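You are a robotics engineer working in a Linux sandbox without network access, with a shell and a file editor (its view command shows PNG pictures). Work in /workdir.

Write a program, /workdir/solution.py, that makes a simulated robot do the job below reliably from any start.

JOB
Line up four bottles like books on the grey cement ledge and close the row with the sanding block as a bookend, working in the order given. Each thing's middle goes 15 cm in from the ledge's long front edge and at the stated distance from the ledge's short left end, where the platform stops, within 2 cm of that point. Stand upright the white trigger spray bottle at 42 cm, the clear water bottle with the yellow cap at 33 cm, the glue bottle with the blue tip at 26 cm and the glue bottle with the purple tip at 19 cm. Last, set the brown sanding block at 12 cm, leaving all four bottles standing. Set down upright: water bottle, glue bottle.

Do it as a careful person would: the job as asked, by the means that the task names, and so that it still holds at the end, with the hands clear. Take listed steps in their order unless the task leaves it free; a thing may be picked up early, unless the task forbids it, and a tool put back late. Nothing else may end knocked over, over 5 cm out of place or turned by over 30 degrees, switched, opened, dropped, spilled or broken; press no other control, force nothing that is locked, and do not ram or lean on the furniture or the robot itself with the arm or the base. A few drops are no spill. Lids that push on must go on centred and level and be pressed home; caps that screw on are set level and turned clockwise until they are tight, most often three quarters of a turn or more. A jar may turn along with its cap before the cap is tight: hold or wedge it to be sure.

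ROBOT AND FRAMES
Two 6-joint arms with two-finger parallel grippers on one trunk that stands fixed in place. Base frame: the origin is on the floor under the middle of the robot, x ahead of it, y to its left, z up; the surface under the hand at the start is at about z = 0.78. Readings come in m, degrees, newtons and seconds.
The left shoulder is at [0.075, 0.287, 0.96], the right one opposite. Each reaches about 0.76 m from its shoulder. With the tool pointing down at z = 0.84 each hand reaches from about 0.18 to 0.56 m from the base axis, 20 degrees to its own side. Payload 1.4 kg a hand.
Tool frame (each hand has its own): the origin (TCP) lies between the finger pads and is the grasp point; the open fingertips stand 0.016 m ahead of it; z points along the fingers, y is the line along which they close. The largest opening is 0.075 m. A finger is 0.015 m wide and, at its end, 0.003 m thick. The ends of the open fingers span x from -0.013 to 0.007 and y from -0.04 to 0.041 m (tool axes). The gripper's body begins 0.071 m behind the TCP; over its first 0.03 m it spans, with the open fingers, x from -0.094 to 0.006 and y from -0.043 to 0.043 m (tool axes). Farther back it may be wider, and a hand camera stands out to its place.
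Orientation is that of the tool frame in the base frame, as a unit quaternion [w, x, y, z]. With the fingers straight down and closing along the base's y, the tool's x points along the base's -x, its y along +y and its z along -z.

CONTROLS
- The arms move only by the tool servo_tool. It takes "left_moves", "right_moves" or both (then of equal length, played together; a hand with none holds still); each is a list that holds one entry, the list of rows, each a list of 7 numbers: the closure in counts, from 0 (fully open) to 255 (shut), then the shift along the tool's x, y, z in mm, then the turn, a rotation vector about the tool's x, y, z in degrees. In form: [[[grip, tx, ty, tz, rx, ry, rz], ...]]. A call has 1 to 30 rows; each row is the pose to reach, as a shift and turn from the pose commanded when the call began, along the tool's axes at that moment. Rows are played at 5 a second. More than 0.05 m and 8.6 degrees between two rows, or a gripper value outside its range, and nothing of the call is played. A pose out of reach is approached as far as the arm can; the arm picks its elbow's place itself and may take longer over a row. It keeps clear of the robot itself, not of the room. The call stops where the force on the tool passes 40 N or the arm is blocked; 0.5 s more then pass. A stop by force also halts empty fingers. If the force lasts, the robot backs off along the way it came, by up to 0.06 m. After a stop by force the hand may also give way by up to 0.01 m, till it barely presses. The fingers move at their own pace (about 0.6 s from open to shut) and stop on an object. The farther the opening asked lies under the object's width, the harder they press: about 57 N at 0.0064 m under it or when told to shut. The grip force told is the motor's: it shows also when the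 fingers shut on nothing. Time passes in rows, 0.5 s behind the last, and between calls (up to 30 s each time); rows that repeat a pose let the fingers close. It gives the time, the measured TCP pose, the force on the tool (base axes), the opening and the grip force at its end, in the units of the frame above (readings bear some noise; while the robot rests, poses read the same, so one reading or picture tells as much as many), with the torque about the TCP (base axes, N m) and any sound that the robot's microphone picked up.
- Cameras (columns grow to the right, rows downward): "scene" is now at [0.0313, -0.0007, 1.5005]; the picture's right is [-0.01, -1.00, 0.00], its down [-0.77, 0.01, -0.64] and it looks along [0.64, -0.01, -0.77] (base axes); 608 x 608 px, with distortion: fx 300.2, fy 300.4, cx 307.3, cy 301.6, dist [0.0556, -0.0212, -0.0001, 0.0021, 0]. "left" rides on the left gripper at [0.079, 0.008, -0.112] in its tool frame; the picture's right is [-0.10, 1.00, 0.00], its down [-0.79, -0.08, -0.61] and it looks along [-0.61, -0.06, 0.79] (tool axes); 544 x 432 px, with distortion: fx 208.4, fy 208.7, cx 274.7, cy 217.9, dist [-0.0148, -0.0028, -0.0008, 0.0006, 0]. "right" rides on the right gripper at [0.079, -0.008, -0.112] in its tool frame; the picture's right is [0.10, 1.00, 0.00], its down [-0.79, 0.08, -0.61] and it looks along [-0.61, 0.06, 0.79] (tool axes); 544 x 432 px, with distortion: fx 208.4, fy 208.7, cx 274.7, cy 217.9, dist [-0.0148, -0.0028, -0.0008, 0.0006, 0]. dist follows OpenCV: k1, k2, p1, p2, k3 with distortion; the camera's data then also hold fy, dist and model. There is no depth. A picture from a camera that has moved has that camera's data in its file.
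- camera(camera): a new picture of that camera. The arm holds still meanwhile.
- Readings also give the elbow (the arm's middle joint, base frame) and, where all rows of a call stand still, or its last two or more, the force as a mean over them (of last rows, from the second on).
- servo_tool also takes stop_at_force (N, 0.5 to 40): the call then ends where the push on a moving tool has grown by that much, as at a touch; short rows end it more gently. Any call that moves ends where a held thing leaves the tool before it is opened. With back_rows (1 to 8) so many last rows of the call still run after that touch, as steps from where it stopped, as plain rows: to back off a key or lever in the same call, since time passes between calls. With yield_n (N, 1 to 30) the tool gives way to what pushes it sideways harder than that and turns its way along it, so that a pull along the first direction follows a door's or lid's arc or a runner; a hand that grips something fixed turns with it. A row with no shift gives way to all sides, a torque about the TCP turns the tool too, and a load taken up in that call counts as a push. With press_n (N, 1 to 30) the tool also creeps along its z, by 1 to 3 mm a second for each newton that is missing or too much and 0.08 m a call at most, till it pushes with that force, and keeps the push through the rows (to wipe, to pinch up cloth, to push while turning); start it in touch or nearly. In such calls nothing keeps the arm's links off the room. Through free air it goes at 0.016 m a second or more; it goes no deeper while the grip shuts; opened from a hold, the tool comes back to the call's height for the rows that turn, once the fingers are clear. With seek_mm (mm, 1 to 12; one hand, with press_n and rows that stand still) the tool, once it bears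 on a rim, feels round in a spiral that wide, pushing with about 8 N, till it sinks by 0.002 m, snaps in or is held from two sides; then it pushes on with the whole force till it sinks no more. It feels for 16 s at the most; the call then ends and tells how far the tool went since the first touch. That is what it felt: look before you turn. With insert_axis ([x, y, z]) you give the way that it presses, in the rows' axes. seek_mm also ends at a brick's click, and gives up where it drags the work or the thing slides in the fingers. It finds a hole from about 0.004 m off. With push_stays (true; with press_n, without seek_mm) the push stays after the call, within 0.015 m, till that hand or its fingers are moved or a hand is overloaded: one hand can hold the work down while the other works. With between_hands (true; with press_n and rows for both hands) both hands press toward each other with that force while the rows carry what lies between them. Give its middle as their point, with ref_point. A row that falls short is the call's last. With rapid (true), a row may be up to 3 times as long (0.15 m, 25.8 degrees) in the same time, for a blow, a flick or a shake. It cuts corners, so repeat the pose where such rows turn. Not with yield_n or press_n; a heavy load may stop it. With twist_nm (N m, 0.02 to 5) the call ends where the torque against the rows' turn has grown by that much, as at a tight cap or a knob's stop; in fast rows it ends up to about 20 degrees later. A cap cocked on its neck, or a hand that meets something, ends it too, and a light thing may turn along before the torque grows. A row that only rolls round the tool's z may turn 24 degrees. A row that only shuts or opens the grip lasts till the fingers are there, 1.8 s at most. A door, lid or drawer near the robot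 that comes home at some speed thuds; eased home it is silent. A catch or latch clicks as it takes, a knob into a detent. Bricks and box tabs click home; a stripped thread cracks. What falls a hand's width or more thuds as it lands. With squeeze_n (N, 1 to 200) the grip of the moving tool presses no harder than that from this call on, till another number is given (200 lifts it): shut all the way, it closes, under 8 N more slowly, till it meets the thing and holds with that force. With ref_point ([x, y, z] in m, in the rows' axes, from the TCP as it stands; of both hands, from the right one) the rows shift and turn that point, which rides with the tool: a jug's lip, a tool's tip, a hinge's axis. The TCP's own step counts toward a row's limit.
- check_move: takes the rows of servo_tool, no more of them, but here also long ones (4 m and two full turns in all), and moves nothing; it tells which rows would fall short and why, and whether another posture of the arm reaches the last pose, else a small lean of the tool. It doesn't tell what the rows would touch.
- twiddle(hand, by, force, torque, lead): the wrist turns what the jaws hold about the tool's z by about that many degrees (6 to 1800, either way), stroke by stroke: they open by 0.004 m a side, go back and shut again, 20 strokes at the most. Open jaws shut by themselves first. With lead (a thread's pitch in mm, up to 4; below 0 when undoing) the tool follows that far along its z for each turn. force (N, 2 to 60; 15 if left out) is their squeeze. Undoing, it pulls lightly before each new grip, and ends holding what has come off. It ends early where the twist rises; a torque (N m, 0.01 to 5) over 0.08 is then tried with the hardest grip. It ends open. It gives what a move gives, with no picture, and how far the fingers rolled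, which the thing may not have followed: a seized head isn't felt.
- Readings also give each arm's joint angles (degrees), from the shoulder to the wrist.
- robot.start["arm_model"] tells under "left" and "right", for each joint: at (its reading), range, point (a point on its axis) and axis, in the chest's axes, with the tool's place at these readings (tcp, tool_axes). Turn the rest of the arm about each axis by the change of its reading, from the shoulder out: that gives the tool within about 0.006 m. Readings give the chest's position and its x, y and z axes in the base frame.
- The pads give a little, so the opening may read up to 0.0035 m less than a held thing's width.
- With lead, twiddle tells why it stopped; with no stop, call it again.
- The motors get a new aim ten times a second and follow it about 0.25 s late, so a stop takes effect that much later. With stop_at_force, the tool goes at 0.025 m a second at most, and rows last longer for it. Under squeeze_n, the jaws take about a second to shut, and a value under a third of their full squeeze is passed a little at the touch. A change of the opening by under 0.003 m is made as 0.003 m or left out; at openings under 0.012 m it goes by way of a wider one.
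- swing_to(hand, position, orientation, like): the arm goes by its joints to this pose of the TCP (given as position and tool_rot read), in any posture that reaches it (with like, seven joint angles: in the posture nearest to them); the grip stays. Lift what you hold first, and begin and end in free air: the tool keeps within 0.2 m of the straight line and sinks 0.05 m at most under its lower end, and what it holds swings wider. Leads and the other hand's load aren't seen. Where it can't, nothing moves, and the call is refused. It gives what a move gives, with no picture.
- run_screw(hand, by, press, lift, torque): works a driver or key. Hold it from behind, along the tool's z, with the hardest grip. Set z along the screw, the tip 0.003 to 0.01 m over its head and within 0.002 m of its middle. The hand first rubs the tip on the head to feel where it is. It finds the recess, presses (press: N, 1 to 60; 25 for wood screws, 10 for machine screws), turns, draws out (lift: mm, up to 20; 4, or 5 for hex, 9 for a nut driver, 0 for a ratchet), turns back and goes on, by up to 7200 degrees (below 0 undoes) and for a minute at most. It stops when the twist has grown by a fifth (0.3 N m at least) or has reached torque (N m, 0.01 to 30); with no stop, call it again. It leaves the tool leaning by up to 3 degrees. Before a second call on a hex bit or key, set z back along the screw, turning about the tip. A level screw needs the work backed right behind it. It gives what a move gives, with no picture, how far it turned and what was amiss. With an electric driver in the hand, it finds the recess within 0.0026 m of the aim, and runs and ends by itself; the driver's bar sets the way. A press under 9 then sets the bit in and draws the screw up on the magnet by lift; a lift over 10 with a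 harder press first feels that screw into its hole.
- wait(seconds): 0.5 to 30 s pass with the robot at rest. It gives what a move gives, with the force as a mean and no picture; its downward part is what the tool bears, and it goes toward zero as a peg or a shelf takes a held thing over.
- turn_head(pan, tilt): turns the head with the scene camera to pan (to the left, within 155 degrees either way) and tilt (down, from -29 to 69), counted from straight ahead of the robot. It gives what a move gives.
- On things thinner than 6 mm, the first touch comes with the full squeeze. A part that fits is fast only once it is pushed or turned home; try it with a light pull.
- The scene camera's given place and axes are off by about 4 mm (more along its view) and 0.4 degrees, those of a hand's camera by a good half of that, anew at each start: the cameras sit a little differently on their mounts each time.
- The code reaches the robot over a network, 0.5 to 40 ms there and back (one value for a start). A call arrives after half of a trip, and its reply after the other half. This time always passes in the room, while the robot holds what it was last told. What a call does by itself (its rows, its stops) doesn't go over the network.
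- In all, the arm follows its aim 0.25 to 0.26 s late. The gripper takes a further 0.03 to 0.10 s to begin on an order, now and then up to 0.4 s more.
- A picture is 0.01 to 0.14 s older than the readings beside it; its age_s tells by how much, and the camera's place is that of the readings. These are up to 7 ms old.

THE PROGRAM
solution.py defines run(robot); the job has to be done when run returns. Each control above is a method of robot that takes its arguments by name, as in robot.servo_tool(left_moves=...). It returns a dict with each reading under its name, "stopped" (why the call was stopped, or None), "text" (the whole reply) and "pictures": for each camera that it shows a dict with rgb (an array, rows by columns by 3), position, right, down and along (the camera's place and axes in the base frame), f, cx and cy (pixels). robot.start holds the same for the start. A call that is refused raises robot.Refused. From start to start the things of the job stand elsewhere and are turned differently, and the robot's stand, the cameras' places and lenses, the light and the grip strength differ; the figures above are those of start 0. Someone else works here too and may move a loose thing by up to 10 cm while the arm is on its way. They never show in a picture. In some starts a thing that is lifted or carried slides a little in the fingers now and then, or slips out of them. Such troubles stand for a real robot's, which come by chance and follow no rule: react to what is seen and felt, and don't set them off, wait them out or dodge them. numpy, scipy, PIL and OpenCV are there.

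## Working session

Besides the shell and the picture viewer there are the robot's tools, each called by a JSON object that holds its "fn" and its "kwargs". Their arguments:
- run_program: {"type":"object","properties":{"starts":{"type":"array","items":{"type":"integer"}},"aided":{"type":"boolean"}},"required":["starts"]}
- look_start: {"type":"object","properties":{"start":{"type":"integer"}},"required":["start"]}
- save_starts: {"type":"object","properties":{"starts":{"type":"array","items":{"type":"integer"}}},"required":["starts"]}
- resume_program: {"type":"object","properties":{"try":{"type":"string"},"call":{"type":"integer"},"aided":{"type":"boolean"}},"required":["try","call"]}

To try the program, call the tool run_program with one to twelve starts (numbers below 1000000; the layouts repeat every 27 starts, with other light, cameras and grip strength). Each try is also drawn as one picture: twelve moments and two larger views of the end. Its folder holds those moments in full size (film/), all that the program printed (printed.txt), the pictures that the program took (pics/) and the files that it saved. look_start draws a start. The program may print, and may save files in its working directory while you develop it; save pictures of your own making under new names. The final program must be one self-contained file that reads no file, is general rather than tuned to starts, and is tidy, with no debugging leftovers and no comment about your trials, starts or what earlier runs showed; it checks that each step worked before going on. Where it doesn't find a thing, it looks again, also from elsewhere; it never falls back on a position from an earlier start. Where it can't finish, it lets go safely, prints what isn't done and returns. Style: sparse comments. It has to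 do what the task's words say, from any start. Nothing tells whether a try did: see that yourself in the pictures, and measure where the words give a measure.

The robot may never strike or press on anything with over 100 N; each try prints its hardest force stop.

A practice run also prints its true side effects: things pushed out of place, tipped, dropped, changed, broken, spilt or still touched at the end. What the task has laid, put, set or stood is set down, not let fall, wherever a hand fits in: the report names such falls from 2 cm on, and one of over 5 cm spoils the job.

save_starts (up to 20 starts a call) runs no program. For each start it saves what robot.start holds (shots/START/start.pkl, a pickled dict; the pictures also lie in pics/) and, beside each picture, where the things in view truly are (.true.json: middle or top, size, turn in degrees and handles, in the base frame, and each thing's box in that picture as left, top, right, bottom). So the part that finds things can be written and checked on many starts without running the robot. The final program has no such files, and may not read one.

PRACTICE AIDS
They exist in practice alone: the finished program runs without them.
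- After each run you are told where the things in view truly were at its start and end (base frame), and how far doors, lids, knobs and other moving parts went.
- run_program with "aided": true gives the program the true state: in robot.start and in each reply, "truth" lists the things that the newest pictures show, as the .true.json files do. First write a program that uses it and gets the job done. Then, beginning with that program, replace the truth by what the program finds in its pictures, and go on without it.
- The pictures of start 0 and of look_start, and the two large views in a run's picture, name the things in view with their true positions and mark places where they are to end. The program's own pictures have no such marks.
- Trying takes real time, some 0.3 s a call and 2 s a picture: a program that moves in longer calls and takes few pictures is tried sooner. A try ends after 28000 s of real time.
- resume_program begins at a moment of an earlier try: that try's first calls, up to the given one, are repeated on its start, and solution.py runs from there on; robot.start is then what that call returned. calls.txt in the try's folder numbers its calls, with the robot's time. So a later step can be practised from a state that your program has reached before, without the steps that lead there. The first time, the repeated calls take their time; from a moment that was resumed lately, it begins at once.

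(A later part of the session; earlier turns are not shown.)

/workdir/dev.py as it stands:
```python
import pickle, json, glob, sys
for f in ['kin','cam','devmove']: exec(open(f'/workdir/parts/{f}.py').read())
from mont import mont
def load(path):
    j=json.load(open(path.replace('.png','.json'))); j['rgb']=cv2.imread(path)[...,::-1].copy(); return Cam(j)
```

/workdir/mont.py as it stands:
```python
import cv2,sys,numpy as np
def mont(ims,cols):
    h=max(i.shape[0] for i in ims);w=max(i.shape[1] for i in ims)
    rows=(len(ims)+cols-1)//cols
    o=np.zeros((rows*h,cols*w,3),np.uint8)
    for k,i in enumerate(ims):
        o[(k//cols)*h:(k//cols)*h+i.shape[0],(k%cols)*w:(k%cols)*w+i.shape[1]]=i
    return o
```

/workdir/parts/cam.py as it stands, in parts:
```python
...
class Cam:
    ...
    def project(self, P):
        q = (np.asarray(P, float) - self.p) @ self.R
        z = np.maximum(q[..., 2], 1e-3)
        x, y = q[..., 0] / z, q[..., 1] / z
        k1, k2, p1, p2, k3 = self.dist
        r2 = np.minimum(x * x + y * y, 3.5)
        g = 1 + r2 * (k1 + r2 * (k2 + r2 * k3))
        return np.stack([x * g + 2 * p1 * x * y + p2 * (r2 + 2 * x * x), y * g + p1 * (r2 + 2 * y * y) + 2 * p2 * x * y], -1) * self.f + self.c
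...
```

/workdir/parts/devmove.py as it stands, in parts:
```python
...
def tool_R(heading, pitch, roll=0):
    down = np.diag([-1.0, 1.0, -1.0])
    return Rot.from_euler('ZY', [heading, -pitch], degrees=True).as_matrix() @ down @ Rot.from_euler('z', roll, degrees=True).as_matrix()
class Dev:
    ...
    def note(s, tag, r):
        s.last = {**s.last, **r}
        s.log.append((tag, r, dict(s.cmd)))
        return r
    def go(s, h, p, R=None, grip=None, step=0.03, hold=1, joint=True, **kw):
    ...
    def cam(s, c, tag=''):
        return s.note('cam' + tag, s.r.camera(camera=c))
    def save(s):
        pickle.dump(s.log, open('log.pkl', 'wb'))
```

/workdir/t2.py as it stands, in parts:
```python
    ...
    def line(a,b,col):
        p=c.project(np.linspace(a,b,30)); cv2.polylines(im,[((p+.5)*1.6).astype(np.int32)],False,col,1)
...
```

```bash
cd /workdir; python3 -c "
from mont import *
import glob
f=sorted(glob.glob('runs/006_start17/pics/*_left.png')+glob.glob('runs/006_start17/pics/*_right.png'))[2:]
print(f)
cv2.imwrite('v/a.png',mont([cv2.imread(x)[::-1,::-1] for x in f],3))
"
cat > t4.py <<'E'
from dev import *
def elev(path,o,ax,H,W=0.08,S=3000):
    c=load(path); z=np.arange(H+0.02,-0.02,-1/S); a=np.arange(-W,W,1/S); A,Z=np.meshgrid(a,z)
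    P=np.array(o)+A[...,None]*np.array(ax)+Z[...,None]*[0,0,1]
    uv=c.project(P).astype(np.float32); im=cv2.remap(c.rgb[...,::-1],uv[...,0],uv[...,1],cv2.INTER_CUBIC); o=im.copy()
    for k in range(0,int(H*100)+2):
        y=int((H+0.02-k/100)*S); cv2.line(o,(0,y),(999,y),(0,255,255) if k%5 else (0,0,255),1); cv2.putText(im,str(k),(0,y),0,.4,(0,0,255));cv2.putText(o,str(k),(0,y),0,.4,(0,0,255))
    for k in range(-7,8):
        x=int((k/100+W)*S); cv2.line(o,(x,0),(x,1999),(0,255,255) if k else (0,0,255),1); cv2.putText(im,str(k),(x,10),0,.4,(0,0,255));cv2.putText(o,str(k),(x,10),0,.4,(0,0,255))
    return cv2.addWeighted(im,.75,o,.25,0)
if __name__=='__main__':
    r='runs/006_start17/pics/'
    cv2.imwrite('v/b.png',mont([elev(r+'006_right.png',[.486,-.26,.78],[0,1,0],.27),elev(r+'008_right.png',[.486,-.26,.78],[0,1,0],.27),elev(r+'010_right.png',[.486,-.26,.78],[0,1,0],.27),elev('runs/004_start0/pics/016_left.png',[.371,-.202,.78],[1,0,0],.27)],4))
E
python3 t4.py
```

```text
['runs/006_start17/pics/006_right.png', 'runs/006_start17/pics/008_right.png', 'runs/006_start17/pics/012_right.png', 'runs/006_start17/pics/016_left.png', 'runs/006_start17/pics/018_left.png', 'runs/006_start17/pics/020_left.png', 'runs/006_start17/pics/022_left.png', 'runs/006_start17/pics/026_left.png', 'runs/006_start17/pics/029_left.png']Traceback (most recent call last):
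  File "/workdir/t4.py", line 13, in <module>
    cv2.imwrite('v/b.png',mont([elev(r+'006_right.png',[.486,-.26,.78],[0,1,0],.27),elev(r+'008_right.png',[.486,-.26,.78],[0,1,0],.27),elev(r+'010_right.png',[.486,-.26,.78],[0,1,0],.27),elev('runs/004_start0/pics/016_left.png',[.371,-.202,.78],[1,0,0],.27)],4))
                                                                                                                                        ~~~~^^^^^^^^^^^^^^^^^^^^^^^^^^^^^^^^^^^^^^^^^^^^^^^
  File "/workdir/t4.py", line 3, in elev
    c=load(path); z=np.arange(H+0.02,-0.02,-1/S); a=np.arange(-W,W,1/S); A,Z=np.meshgrid(a,z)
  File "/workdir/dev.py", line 5, in load
    j=json.load(open(path.replace('.png','.json'))); j['rgb']=cv2.imread(path)[...,::-1].copy(); return Cam(j)
                ~~~~^^^^^^^^^^^^^^^^^^^^^^^^^^^^^^
FileNotFoundError: [Errno 2] No such file or directory: 'runs/006_start17/pics/010_right.json'
```

View /workdir/v/a.png

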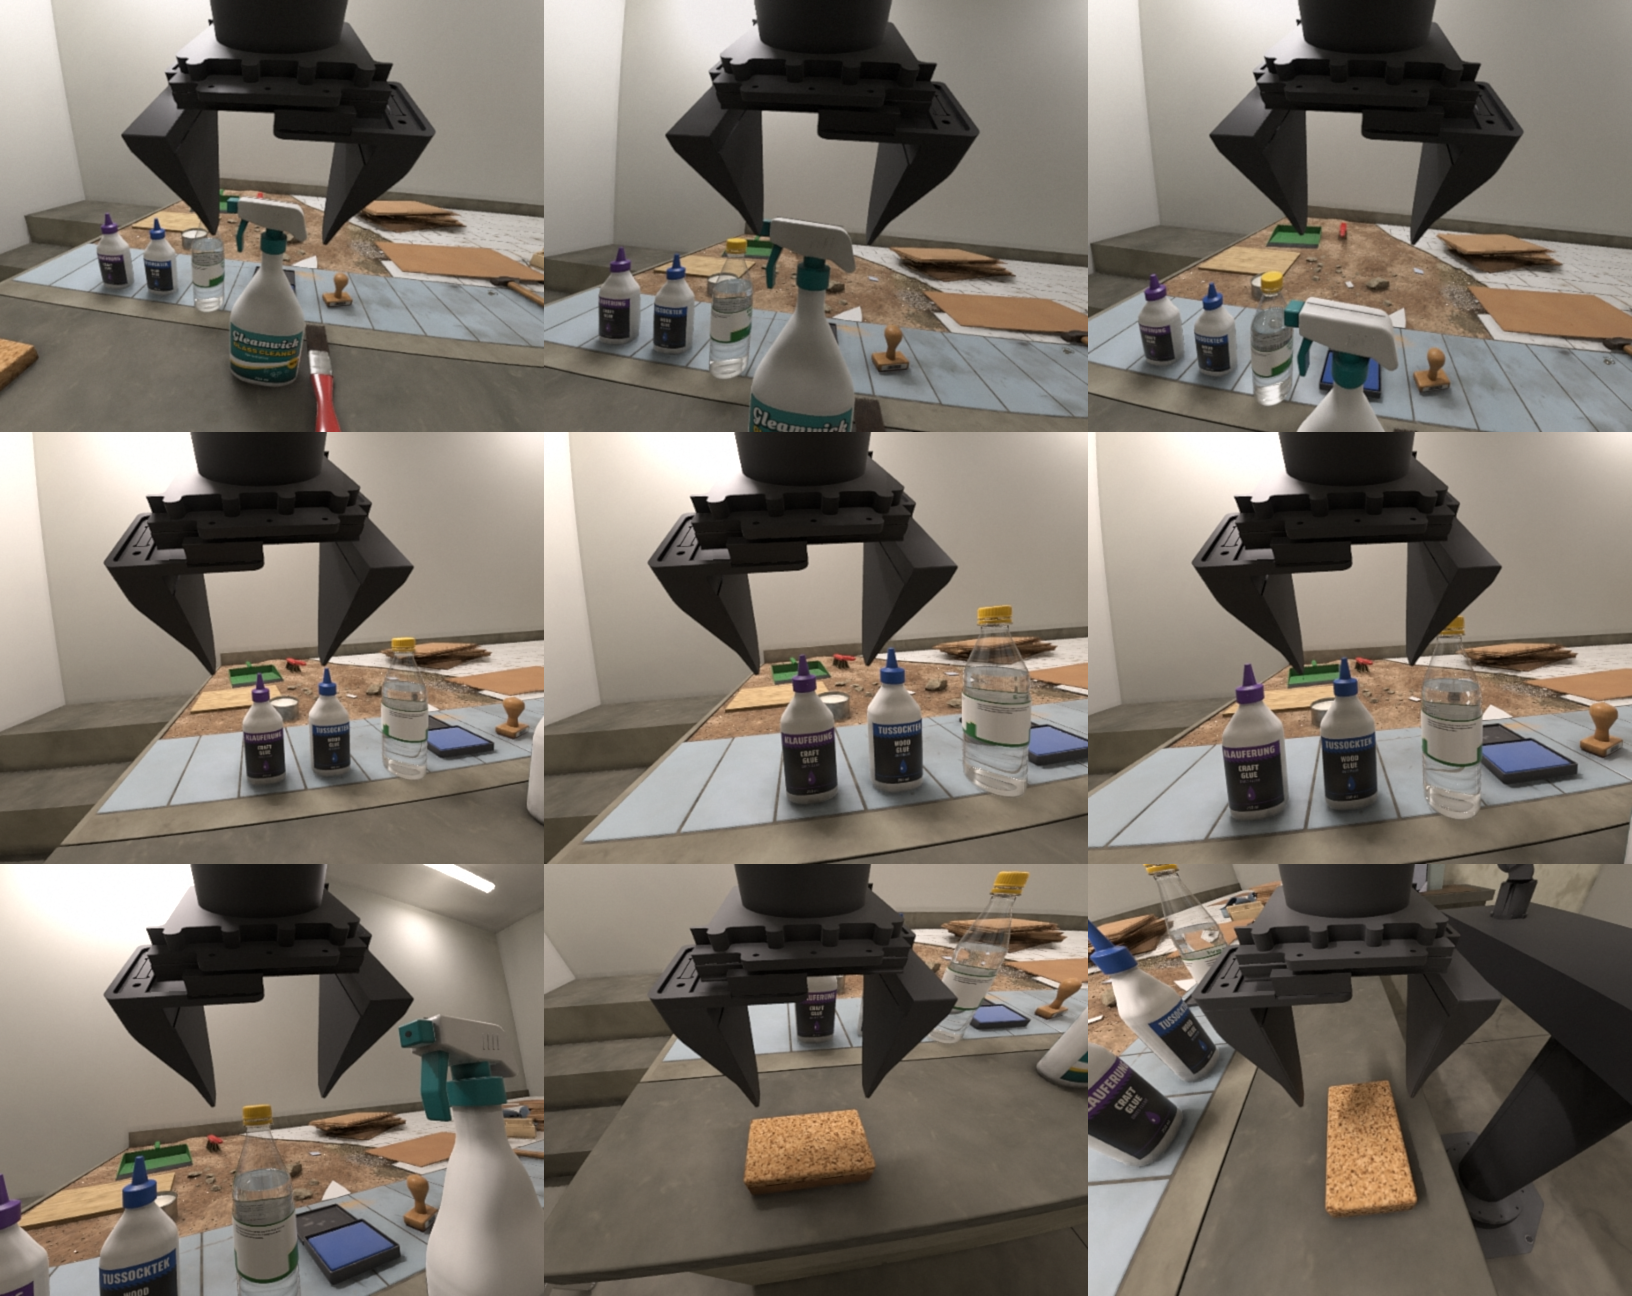

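View /workdir/v/b.png

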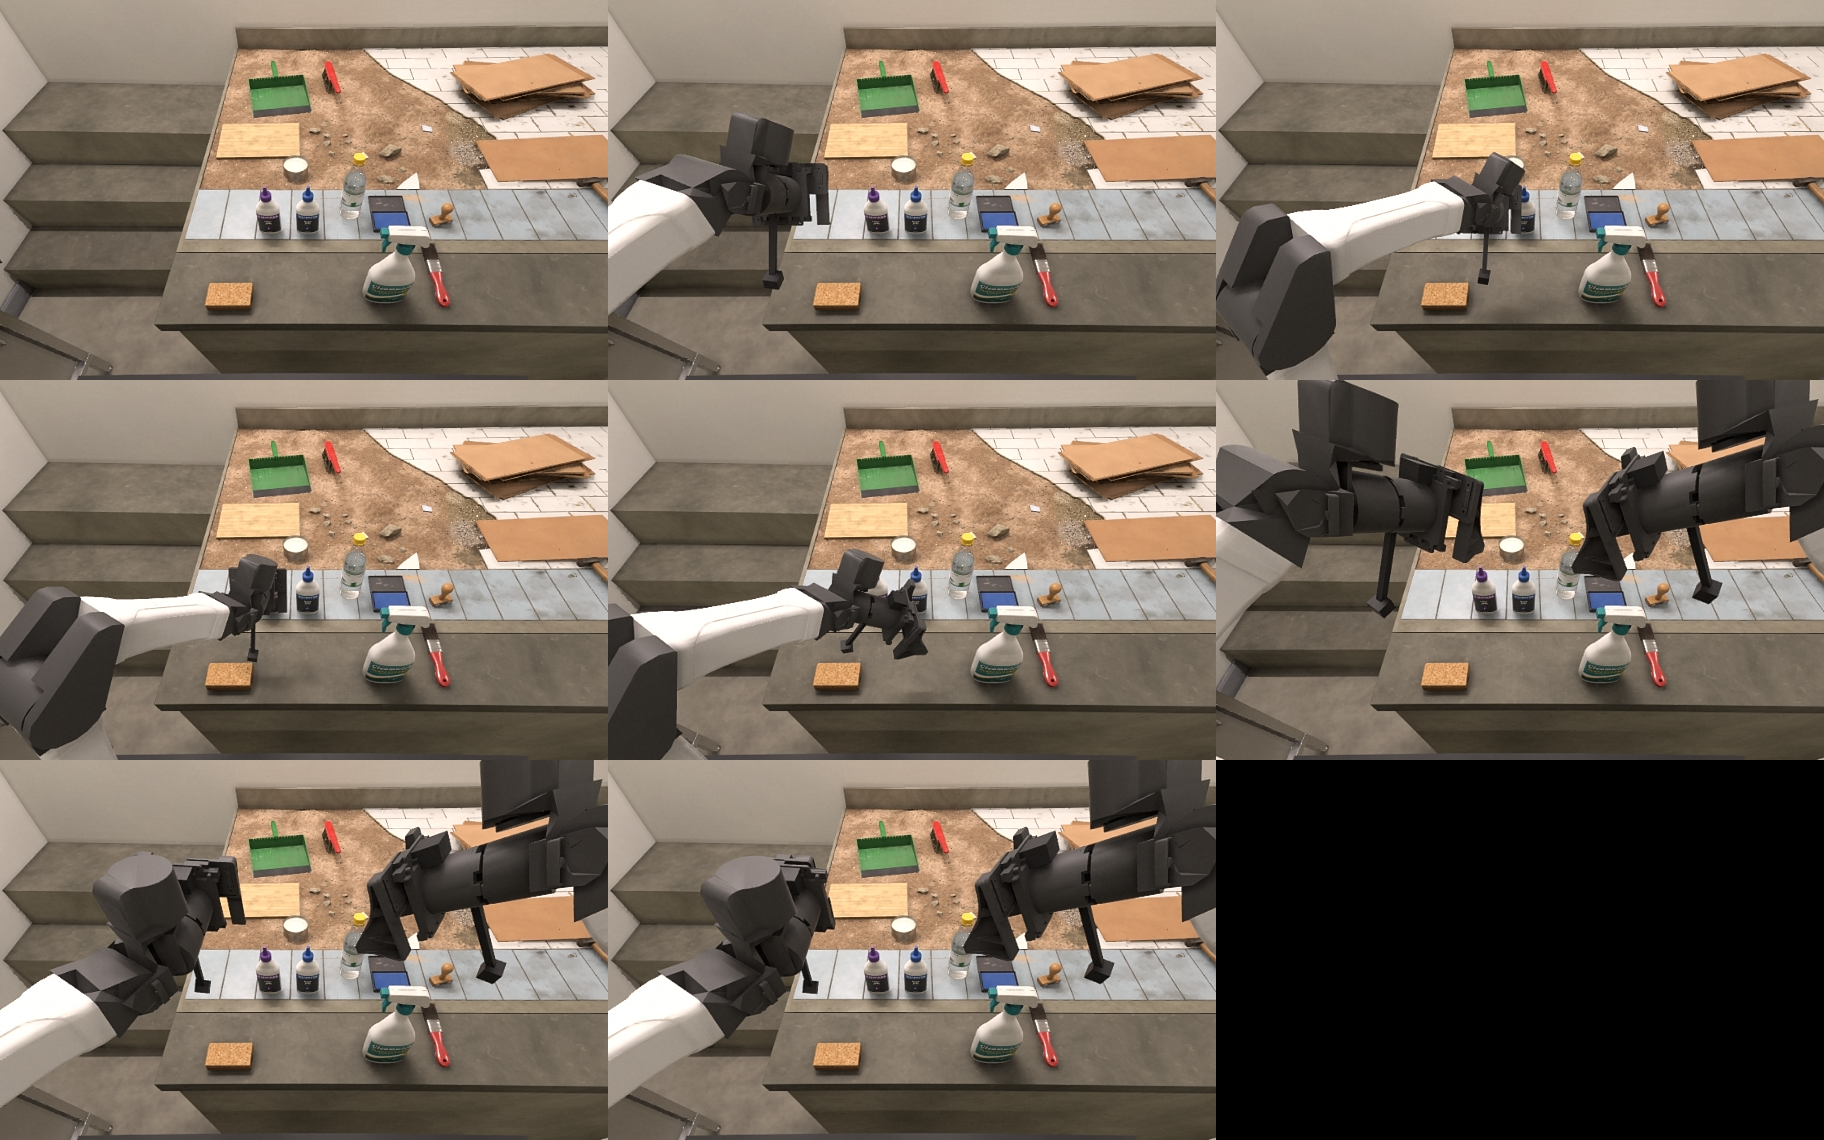

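```bash
cd /workdir; sed -i 's/010_right/012_right/' t4.py; cat >> t4.py <<'E'
    cv2.imwrite('v/a.png',mont([elev(r+'018_left.png',[.63,.1,.78],[0,1,0],.22,.05,4000),elev(r+'020_left.png',[.63,-.01,.78],[0,1,0],.22,.05,4000),elev(r+'020_left.png',[.609,-.128,.78],[.45,.89,0],.22,.05,4000),elev('runs/004_start0/pics/013_left.png',[.58,.1,.78],[0,1,0],.22,.05,4000)],4))
E
python3 t4.py
```

```text
(no output)
```

View /workdir/v/b.png

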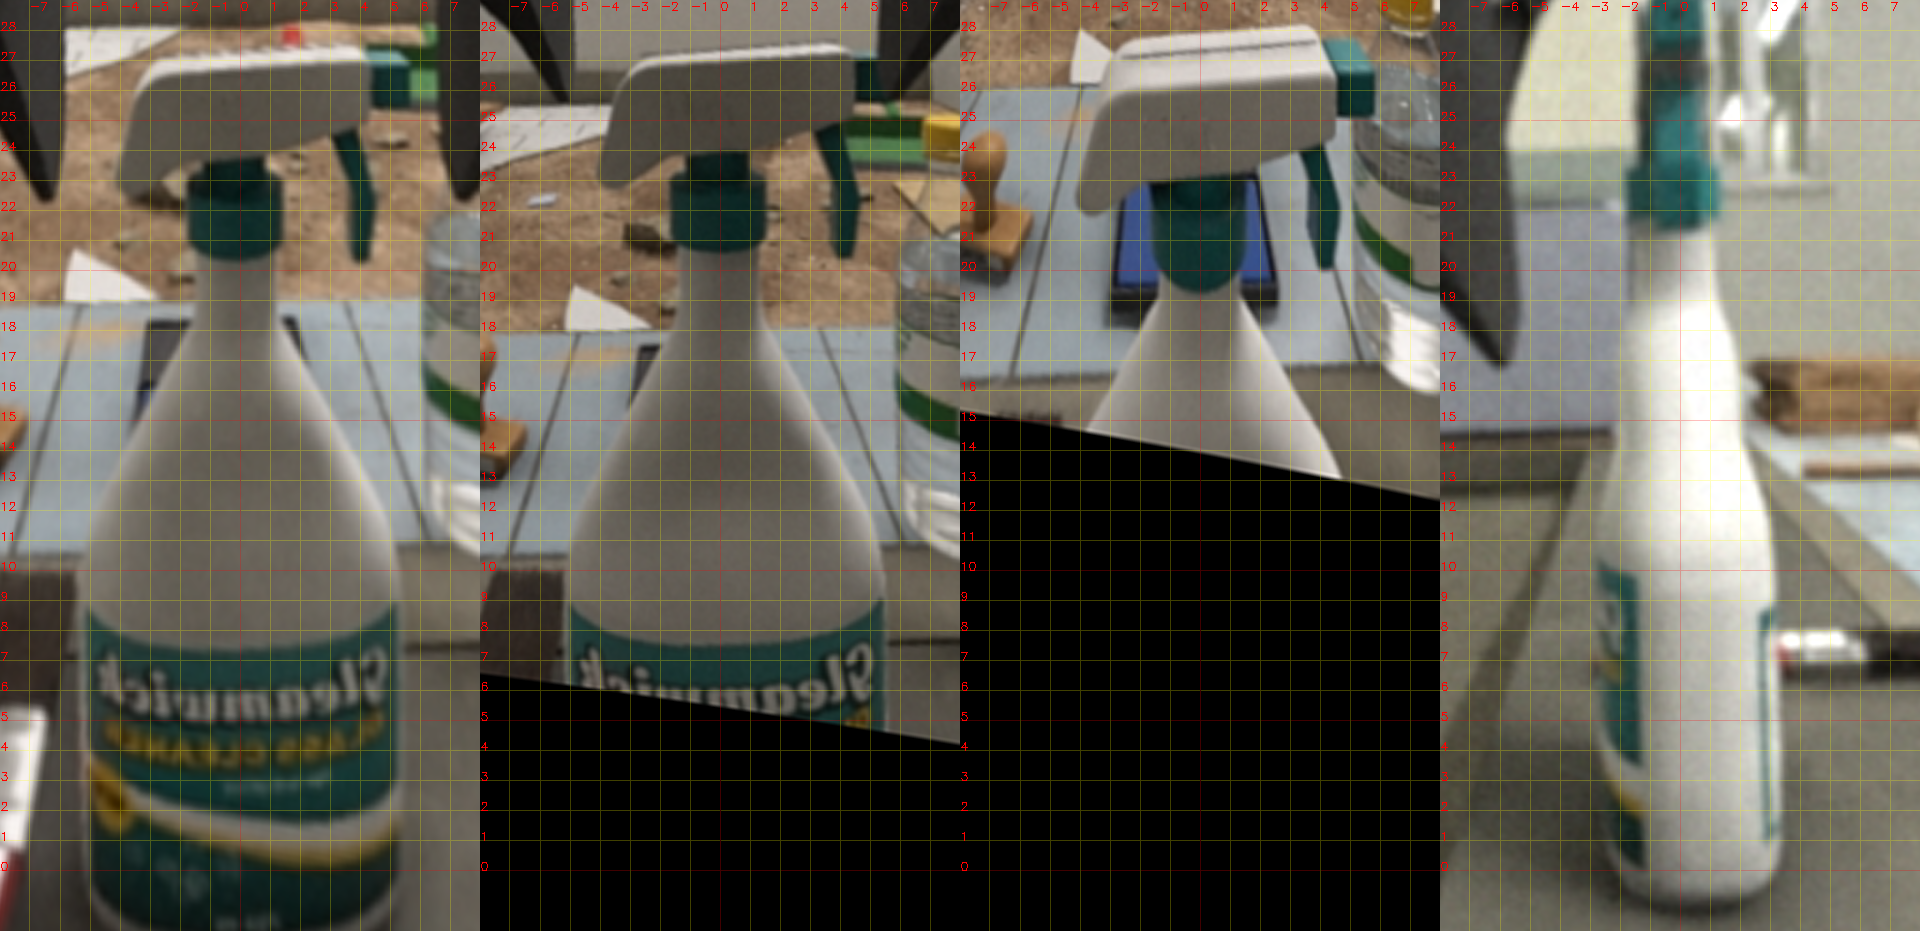

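View /workdir/v/a.png

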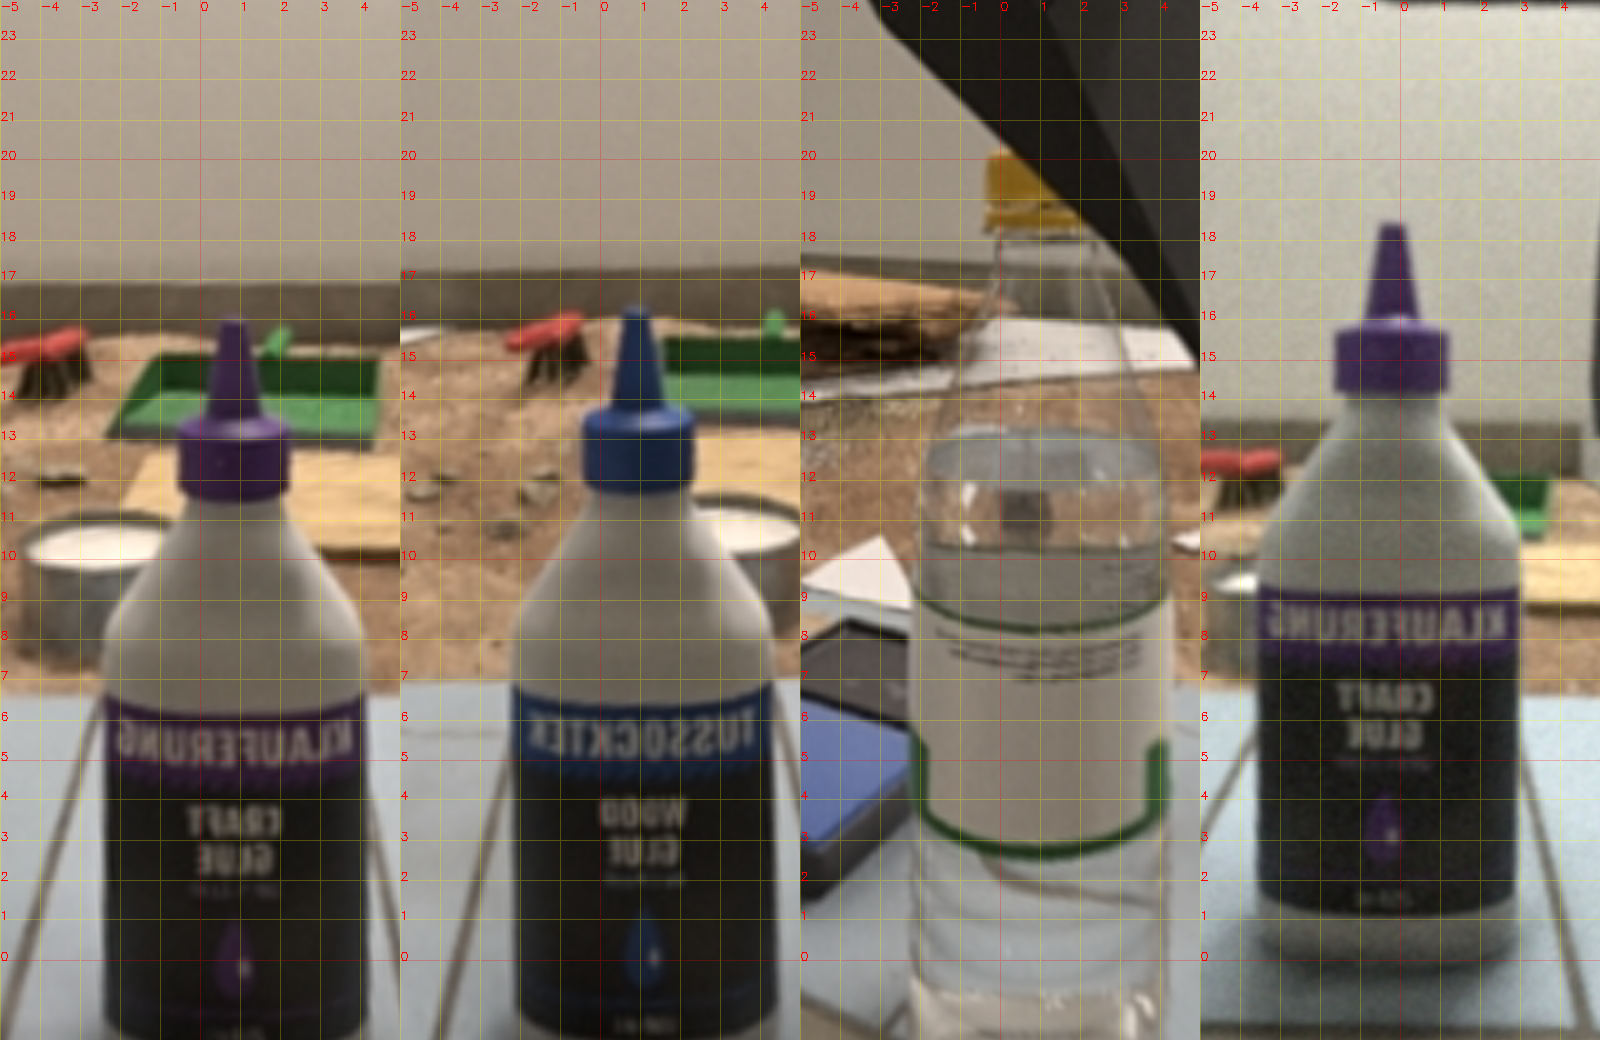

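```bash
cd /workdir; cat > parts/lines.py <<'E'
def segments(cam):
    """Straight edges of a picture, as the rays through their two ends."""
    h, w = cam.rgb.shape[:2]
    K = np.array([[cam.f[0], 0, cam.c[0]], [0, cam.f[1], cam.c[1]], [0, 0, 1]])
    grey = np.sqrt(cam.rgb.astype(np.float32).mean(-1) / 255) * 255
    grey = cv2.undistort(cv2.GaussianBlur(grey, (0, 0), 0.6), K, cam.dist)
    grey = np.clip((grey - 40) * 1.25, 0, 255).astype(np.uint8)
    found = cv2.createLineSegmentDetector(cv2.LSD_REFINE_STD, 0.8, 0.6, 1.0).detect(grey)[0]
    ends = np.zeros((0, 2, 2)) if found is None else found.reshape(-1, 2, 2).astype(float)
    length = np.linalg.norm(ends[:, 0] - ends[:, 1], axis=1)
    mid = ends.mean(1)
    keep = (length > 14) & (mid > 8).all(1) & (mid < [w - 8, h - 8]).all(1)
    rays = np.concatenate([(ends[keep] - cam.c) / cam.f, np.ones((keep.sum(), 2, 1))], -1) @ cam.R.T
    return rays / np.linalg.norm(rays, axis=-1, keepdims=True), length[keep], ends[keep]

def true_turn(rays, length, axes, spread):
    """The small turn that lines the edges up with the room's three axes."""
    n = np.cross(rays[:, 0], rays[:, 1])
    n /= np.linalg.norm(n, axis=1, keepdims=True)
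    sigma = np.radians(0.25) + 0.25 / length
    def miss(turns):
        return np.abs(Rot.from_rotvec(turns).as_matrix().transpose(0, 2, 1).__rmatmul__(n) @ axes).min(-1) / sigma
    g = np.linspace(-2.2, 2.2, 19) * spread
    turns = np.stack(np.meshgrid(g, g, g), -1).reshape(-1, 3)
    score = (np.sqrt(length) / (1 + (miss(turns) / 1.5) ** 2)).sum(-1) - 2 * (turns ** 2).sum(-1) / spread ** 2
    turn = Rot.from_rotvec(turns[score.argmax()])
    for _ in range(12):
        m = turn.apply(n)
        r = m @ axes
        k = np.abs(r).argmin(1)
        r = r[np.arange(len(k)), k]
        J = np.cross(m, axes.T[k])
        w = 1 / sigma ** 2 / (1 + (r / sigma / 1.5) ** 2) ** 2
        H = J.T @ (J * w[:, None]) + np.eye(3) / spread ** 2
        turn = Rot.from_rotvec(-np.linalg.solve(H, J.T @ (w * r) + turn.as_rotvec() / spread ** 2)) * turn
    return turn, np.sqrt(np.diag(np.linalg.inv(H))), np.where(np.abs(r) < 2 * sigma, k, -1)
E
cat > t5.py <<'E'
from dev import *
exec(open('parts/lines.py').read())
def show(c,e,k):
    im=c.rgb[...,::-1].copy()
    for s,kk in zip(e,k): cv2.line(im,tuple(s[0].round().astype(int)),tuple(s[1].round().astype(int)),[(0,0,255),(0,255,0),(255,0,0),(0,255,255)][kk],1)
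    return im
ims=[]
for i in range(27):
    s=pickle.load(open(f'shots/{i}/start.pkl','rb')); o=f'{i:2d}'
    for n in ['scene','left','right']:
        c=Cam(s['pictures'][n]); r,l,e=segments(c); t,sd,k=true_turn(r,l,np.eye(3),np.radians(0.6 if n=='scene' else 3.5))
        o+=f" | {n} {np.array2string(t.as_rotvec(degrees=True),precision=1,suppress_small=True,floatmode='fixed',sign=' ')} sd {np.degrees(sd).max():.2f}"
        if i in (2,5,17): ims.append(show(c,e,k))
    print(o)
cv2.imwrite('v/a.png',mont(ims,3))
for f in sorted(glob.glob('runs/00[46]*/pics/*.png')):
    c=load(f); r,l,e=segments(c); t,sd,k=true_turn(r,l,np.eye(3),np.radians(0.6 if 'scene' in f else 3.5)); print(f,t.as_rotvec(degrees=True).round(1),np.degrees(sd).round(2))
E
time python3 t5.py
```

```text
 0 | scene [-0.3 -0.5 -0.1] sd 0.17 | left [ 0.4  1.3  0.9] sd 0.15 | right [-0.4  3.3  2.5] sd 0.17
 1 | scene [ 0.1  0.0 -0.1] sd 0.17 | left [ 1.2 -3.3 -4.1] sd 0.17 | right [ 0.7  0.4 -1.5] sd 0.23
 2 | scene [-0.5  0.1 -0.0] sd 0.18 | left [ 0.2 -2.0  1.2] sd 0.17 | right [ 0.2 -2.2 -1.4] sd 0.18
 3 | scene [ 0.1  0.1 -0.3] sd 0.17 | left [ 0.6  3.3 -1.5] sd 0.19 | right [-0.9 -1.8 -0.2] sd 0.20
 4 | scene [ 0.3 -0.2 -0.1] sd 0.18 | left [ 1.3  0.1 -1.1] sd 0.16 | right [ 4.5  2.8 -0.3] sd 0.17
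 5 | scene [-0.2  0.3 -0.2] sd 0.15 | left [ 2.9  1.7 -0.7] sd 0.18 | right [-0.4  3.7  2.7] sd 0.18
 6 | scene [-0.3 -0.2  0.1] sd 0.16 | left [-0.6 -3.0 -2.6] sd 0.16 | right [ 0.2 -1.1  0.9] sd 0.18
 7 | scene [ 0.5  0.2 -0.1] sd 0.14 | left [-1.2 -2.9  1.5] sd 0.16 | right [-2.0 -4.5 -2.4] sd 0.19
 8 | scene [-0.1 -0.3 -0.3] sd 0.15 | left [ 0.8  0.4  1.0] sd 0.16 | right [ 0.3 -2.0 -0.5] sd 0.18
 9 | scene [ 0.4 -0.0 -0.2] sd 0.19 | left [ 0.1  3.5  4.8] sd 0.14 | right [ 1.3  1.5  1.8] sd 0.16
10 | scene [ 0.5  0.1 -0.1] sd 0.16 | left [-0.4 -0.5 -2.6] sd 0.19 | right [-0.1 -2.1 -4.8] sd 0.18
11 | scene [ 0.4 -0.1  0.0] sd 0.16 | left [-0.9 -1.5 -0.3] sd 0.17 | right [ 0.5  0.3  2.3] sd 0.16
12 | scene [ 0.1  0.2 -0.0] sd 0.19 | left [ 3.6  1.7 -3.0] sd 0.16 | right [ 1.6  3.1  1.0] sd 0.18
13 | scene [ 0.0  0.1 -0.1] sd 0.18 | left [-0.2  0.7 -1.8] sd 0.17 | right [ 0.8  2.9 -0.6] sd 0.17
14 | scene [-0.3  0.0 -0.4] sd 0.19 | left [ 2.0  0.2 -1.9] sd 0.15 | right [ 0.7  0.5  0.8] sd 0.23
15 | scene [-0.1 -0.1 -0.2] sd 0.17 | left [ 0.6 -0.5 -0.5] sd 0.15 | right [ 0.4  2.8 -0.8] sd 0.16
16 | scene [ 0.2 -0.4 -0.1] sd 0.16 | left [-0.8 -1.7 -0.9] sd 0.16 | right [-0.6 -0.2  0.8] sd 0.17
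17 | scene [-0.3 -0.3 -0.2] sd 0.17 | left [-1.3 -3.8 -1.5] sd 0.16 | right [ 0.7  0.2  1.2] sd 0.16
18 | scene [ 0.1 -0.1  0.1] sd 0.16 | left [ 1.3  1.5  1.1] sd 0.15 | right [ 2.0 -1.9 -2.0] sd 0.18
19 | scene [ 0.2  0.3 -0.0] sd 0.16 | left [-1.4 -2.3  3.4] sd 0.15 | right [-0.2 -4.0  0.5] sd 0.22
20 | scene [-0.4 -0.3  0.2] sd 0.17 | left [ 0.7  0.0 -1.1] sd 0.17 | right [ 2.5  1.8 -3.3] sd 0.18
21 | scene [ 0.2  0.2 -0.2] sd 0.16 | left [ 3.5  2.3  1.2] sd 0.15 | right [ 0.1 -0.2  1.8] sd 0.17
22 | scene [ 0.0 -0.1 -0.2] sd 0.19 | left [ 0.9 -0.3 -0.5] sd 0.16 | right [ 0.2  0.7 -0.6] sd 0.27
23 | scene [-0.1  0.2 -0.1] sd 0.15 | left [-0.7  2.9 -0.6] sd 0.19 | right [ 0.8  2.4 -2.5] sd 0.21
24 | scene [-0.3  0.3 -0.0] sd 0.18 | left [ 2.2  0.1  4.1] sd 0.16 | right [ 0.1  2.0 -2.1] sd 0.17
25 | scene [ 0.3 -0.0 -0.5] sd 0.17 | left [ 1.9 -0.6 -0.4] sd 0.14 | right [ 0.3  0.0 -0.4] sd 0.18
26 | scene [ 0.4 -0.3  0.0] sd 0.17 | left [ 1.0  2.6  2.5] sd 0.15 | right [ 2.3 -0.7  4.4] sd 0.26
runs/004_start0/pics/000_left.png [0.4 1.3 0.9] [0.12 0.15 0.1 ]
runs/004_start0/pics/000_right.png [-0.4  3.3  2.5] [0.15 0.17 0.1 ]
runs/004_start0/pics/000_scene.png [-0.3 -0.5 -0.1] [0.11 0.17 0.09]
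runs/004_start0/pics/005_scene.png [-0.4 -0.4 -0.2] [0.11 0.14 0.08]
runs/004_start0/pics/007_left.png [-0.1  1.5 -0.1] [0.11 0.25 0.13]
runs/004_start0/pics/008_scene.png [-0.4 -0.4 -0.2] [0.11 0.14 0.08]
runs/004_start0/pics/010_left.png [ 0.3  1.6 -0.4] [0.11 0.21 0.14]
runs/004_start0/pics/011_scene.png [-0.4 -0.3 -0.2] [0.11 0.16 0.08]
runs/004_start0/pics/013_left.png [ 0.6  1.5 -0.8] [0.11 0.16 0.15]
runs/004_start0/pics/014_scene.png [-0.4 -0.4 -0.2] [0.11 0.15 0.09]
runs/004_start0/pics/016_left.png [ 1.1  1.7 -0.4] [0.13 0.13 0.17]
runs/004_start0/pics/017_scene.png [-0.4 -0.3 -0.2] [0.11 0.15 0.08]
runs/004_start0/pics/022_left.png [ 0.6  1.4 -0.9] [0.16 0.2  0.18]
runs/004_start0/pics/023_right.png [-3.5  0.5 -1. ] [0.22 0.16 0.22]
runs/004_start0/pics/024_scene.png [-0.3 -0.4 -0.1] [0.12 0.15 0.08]
runs/004_start0/pics/026_right.png [-3.7  0.4 -1.2] [0.2  0.15 0.21]
runs/004_start0/pics/027_scene.png [-0.3 -0.3 -0.1] [0.12 0.15 0.09]
runs/004_start0/pics/029_right.png [-3.3  0.6 -0.8] [0.21 0.15 0.21]
runs/004_start0/pics/030_scene.png [-0.3 -0.3 -0.1] [0.11 0.15 0.09]
runs/004_start0/pics/031_left.png [ 1.4  0.6 -0.7] [0.18 0.36 0.19]
runs/006_start17/pics/000_left.png [-1.3 -3.8 -1.5] [0.12 0.16 0.12]
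runs/006_start17/pics/000_right.png [0.7 0.2 1.2] [0.14 0.16 0.11]
runs/006_start17/pics/000_scene.png [-0.3 -0.3 -0.2] [0.13 0.17 0.1 ]
runs/006_start17/pics/004_scene.png [-0.1 -0.1 -0.2] [0.11 0.18 0.09]
runs/006_start17/pics/006_right.png [-0.4  0.2  1.1] [0.1  0.18 0.13]
runs/006_start17/pics/008_right.png [-0.6  0.2  0.7] [0.1  0.17 0.13]
runs/006_start17/pics/012_right.png [-0.4  0.4  1. ] [0.12 0.17 0.12]
runs/006_start17/pics/016_left.png [-0.5 -3.4 -0.6] [0.09 0.21 0.13]
runs/006_start17/pics/018_left.png [-0.3 -3.6 -0.9] [0.09 0.18 0.12]
runs/006_start17/pics/020_left.png [-0.6 -3.2 -0.3] [0.11 0.18 0.13]
runs/006_start17/pics/022_left.png [-1.1 -2.8 -0.1] [0.13 0.17 0.18]
runs/006_start17/pics/026_left.png [-0.6 -4.3 -1.4] [0.11 0.23 0.11]
runs/006_start17/pics/029_left.png [-0.7 -0.3 -1. ] [0.13 0.15 0.13]
runs/006_start17/pics/030_scene.png [-0.2 -0.1 -0.2] [0.11 0.15 0.09]
real	0m16.493s
user	0m15.346s
sys	0m1.487s
```

View /workdir/v/a.png

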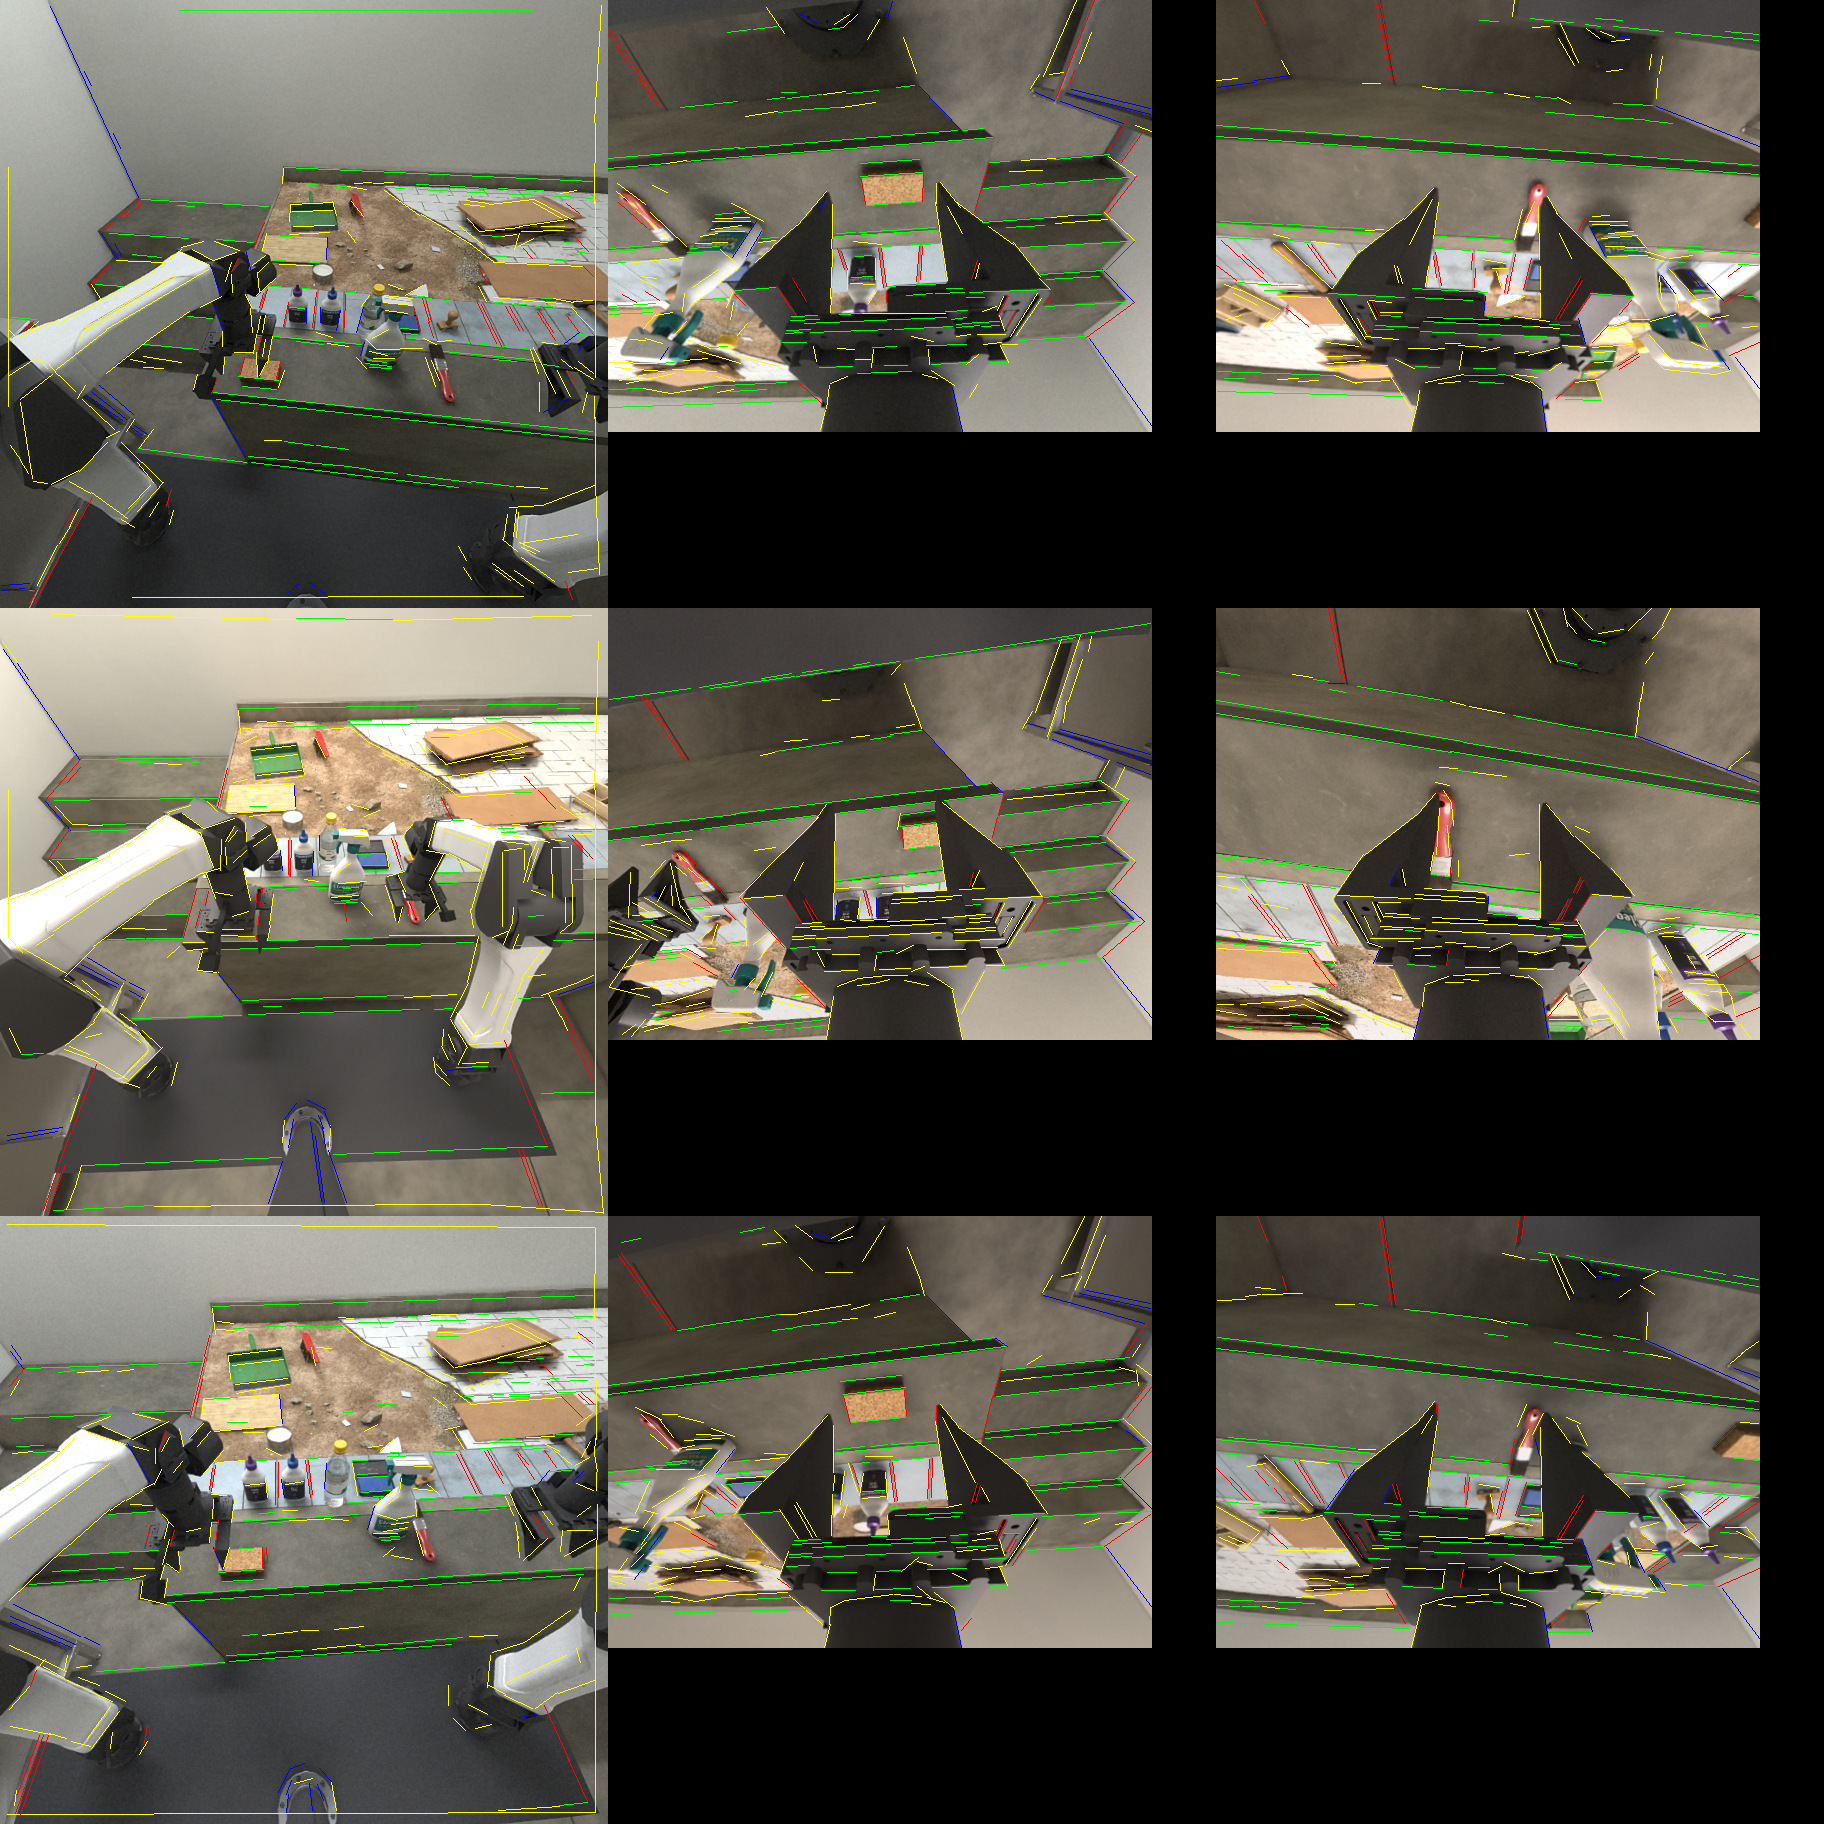

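```bash
cd /workdir; cat > exp1.py <<'E'
def run(robot):
    d = Dev(robot)
    try:
        d.go('left', [0.25, 0.45, 1.12], tool_R(30, 45))
        p, R = d.cmd['right']
        if p[2] < 1:
            d.go('right', p + [0, -0.05, 0.02], joint=False)
            d.go('right', [0.33, -0.43, 1.02], tool_R(-10, 20))
        d.go('right', [0.25, -0.48, 1.12], tool_R(-30, 45))
        d.note('head', robot.turn_head(pan=0, tilt=53)); d.cam('scene')
    finally:
        d.save()
E
cat parts/kin.py parts/devmove.py exp1.py | sed 's/^        print(f"t=.*//' > solution.py
```

```text
(no output)
```

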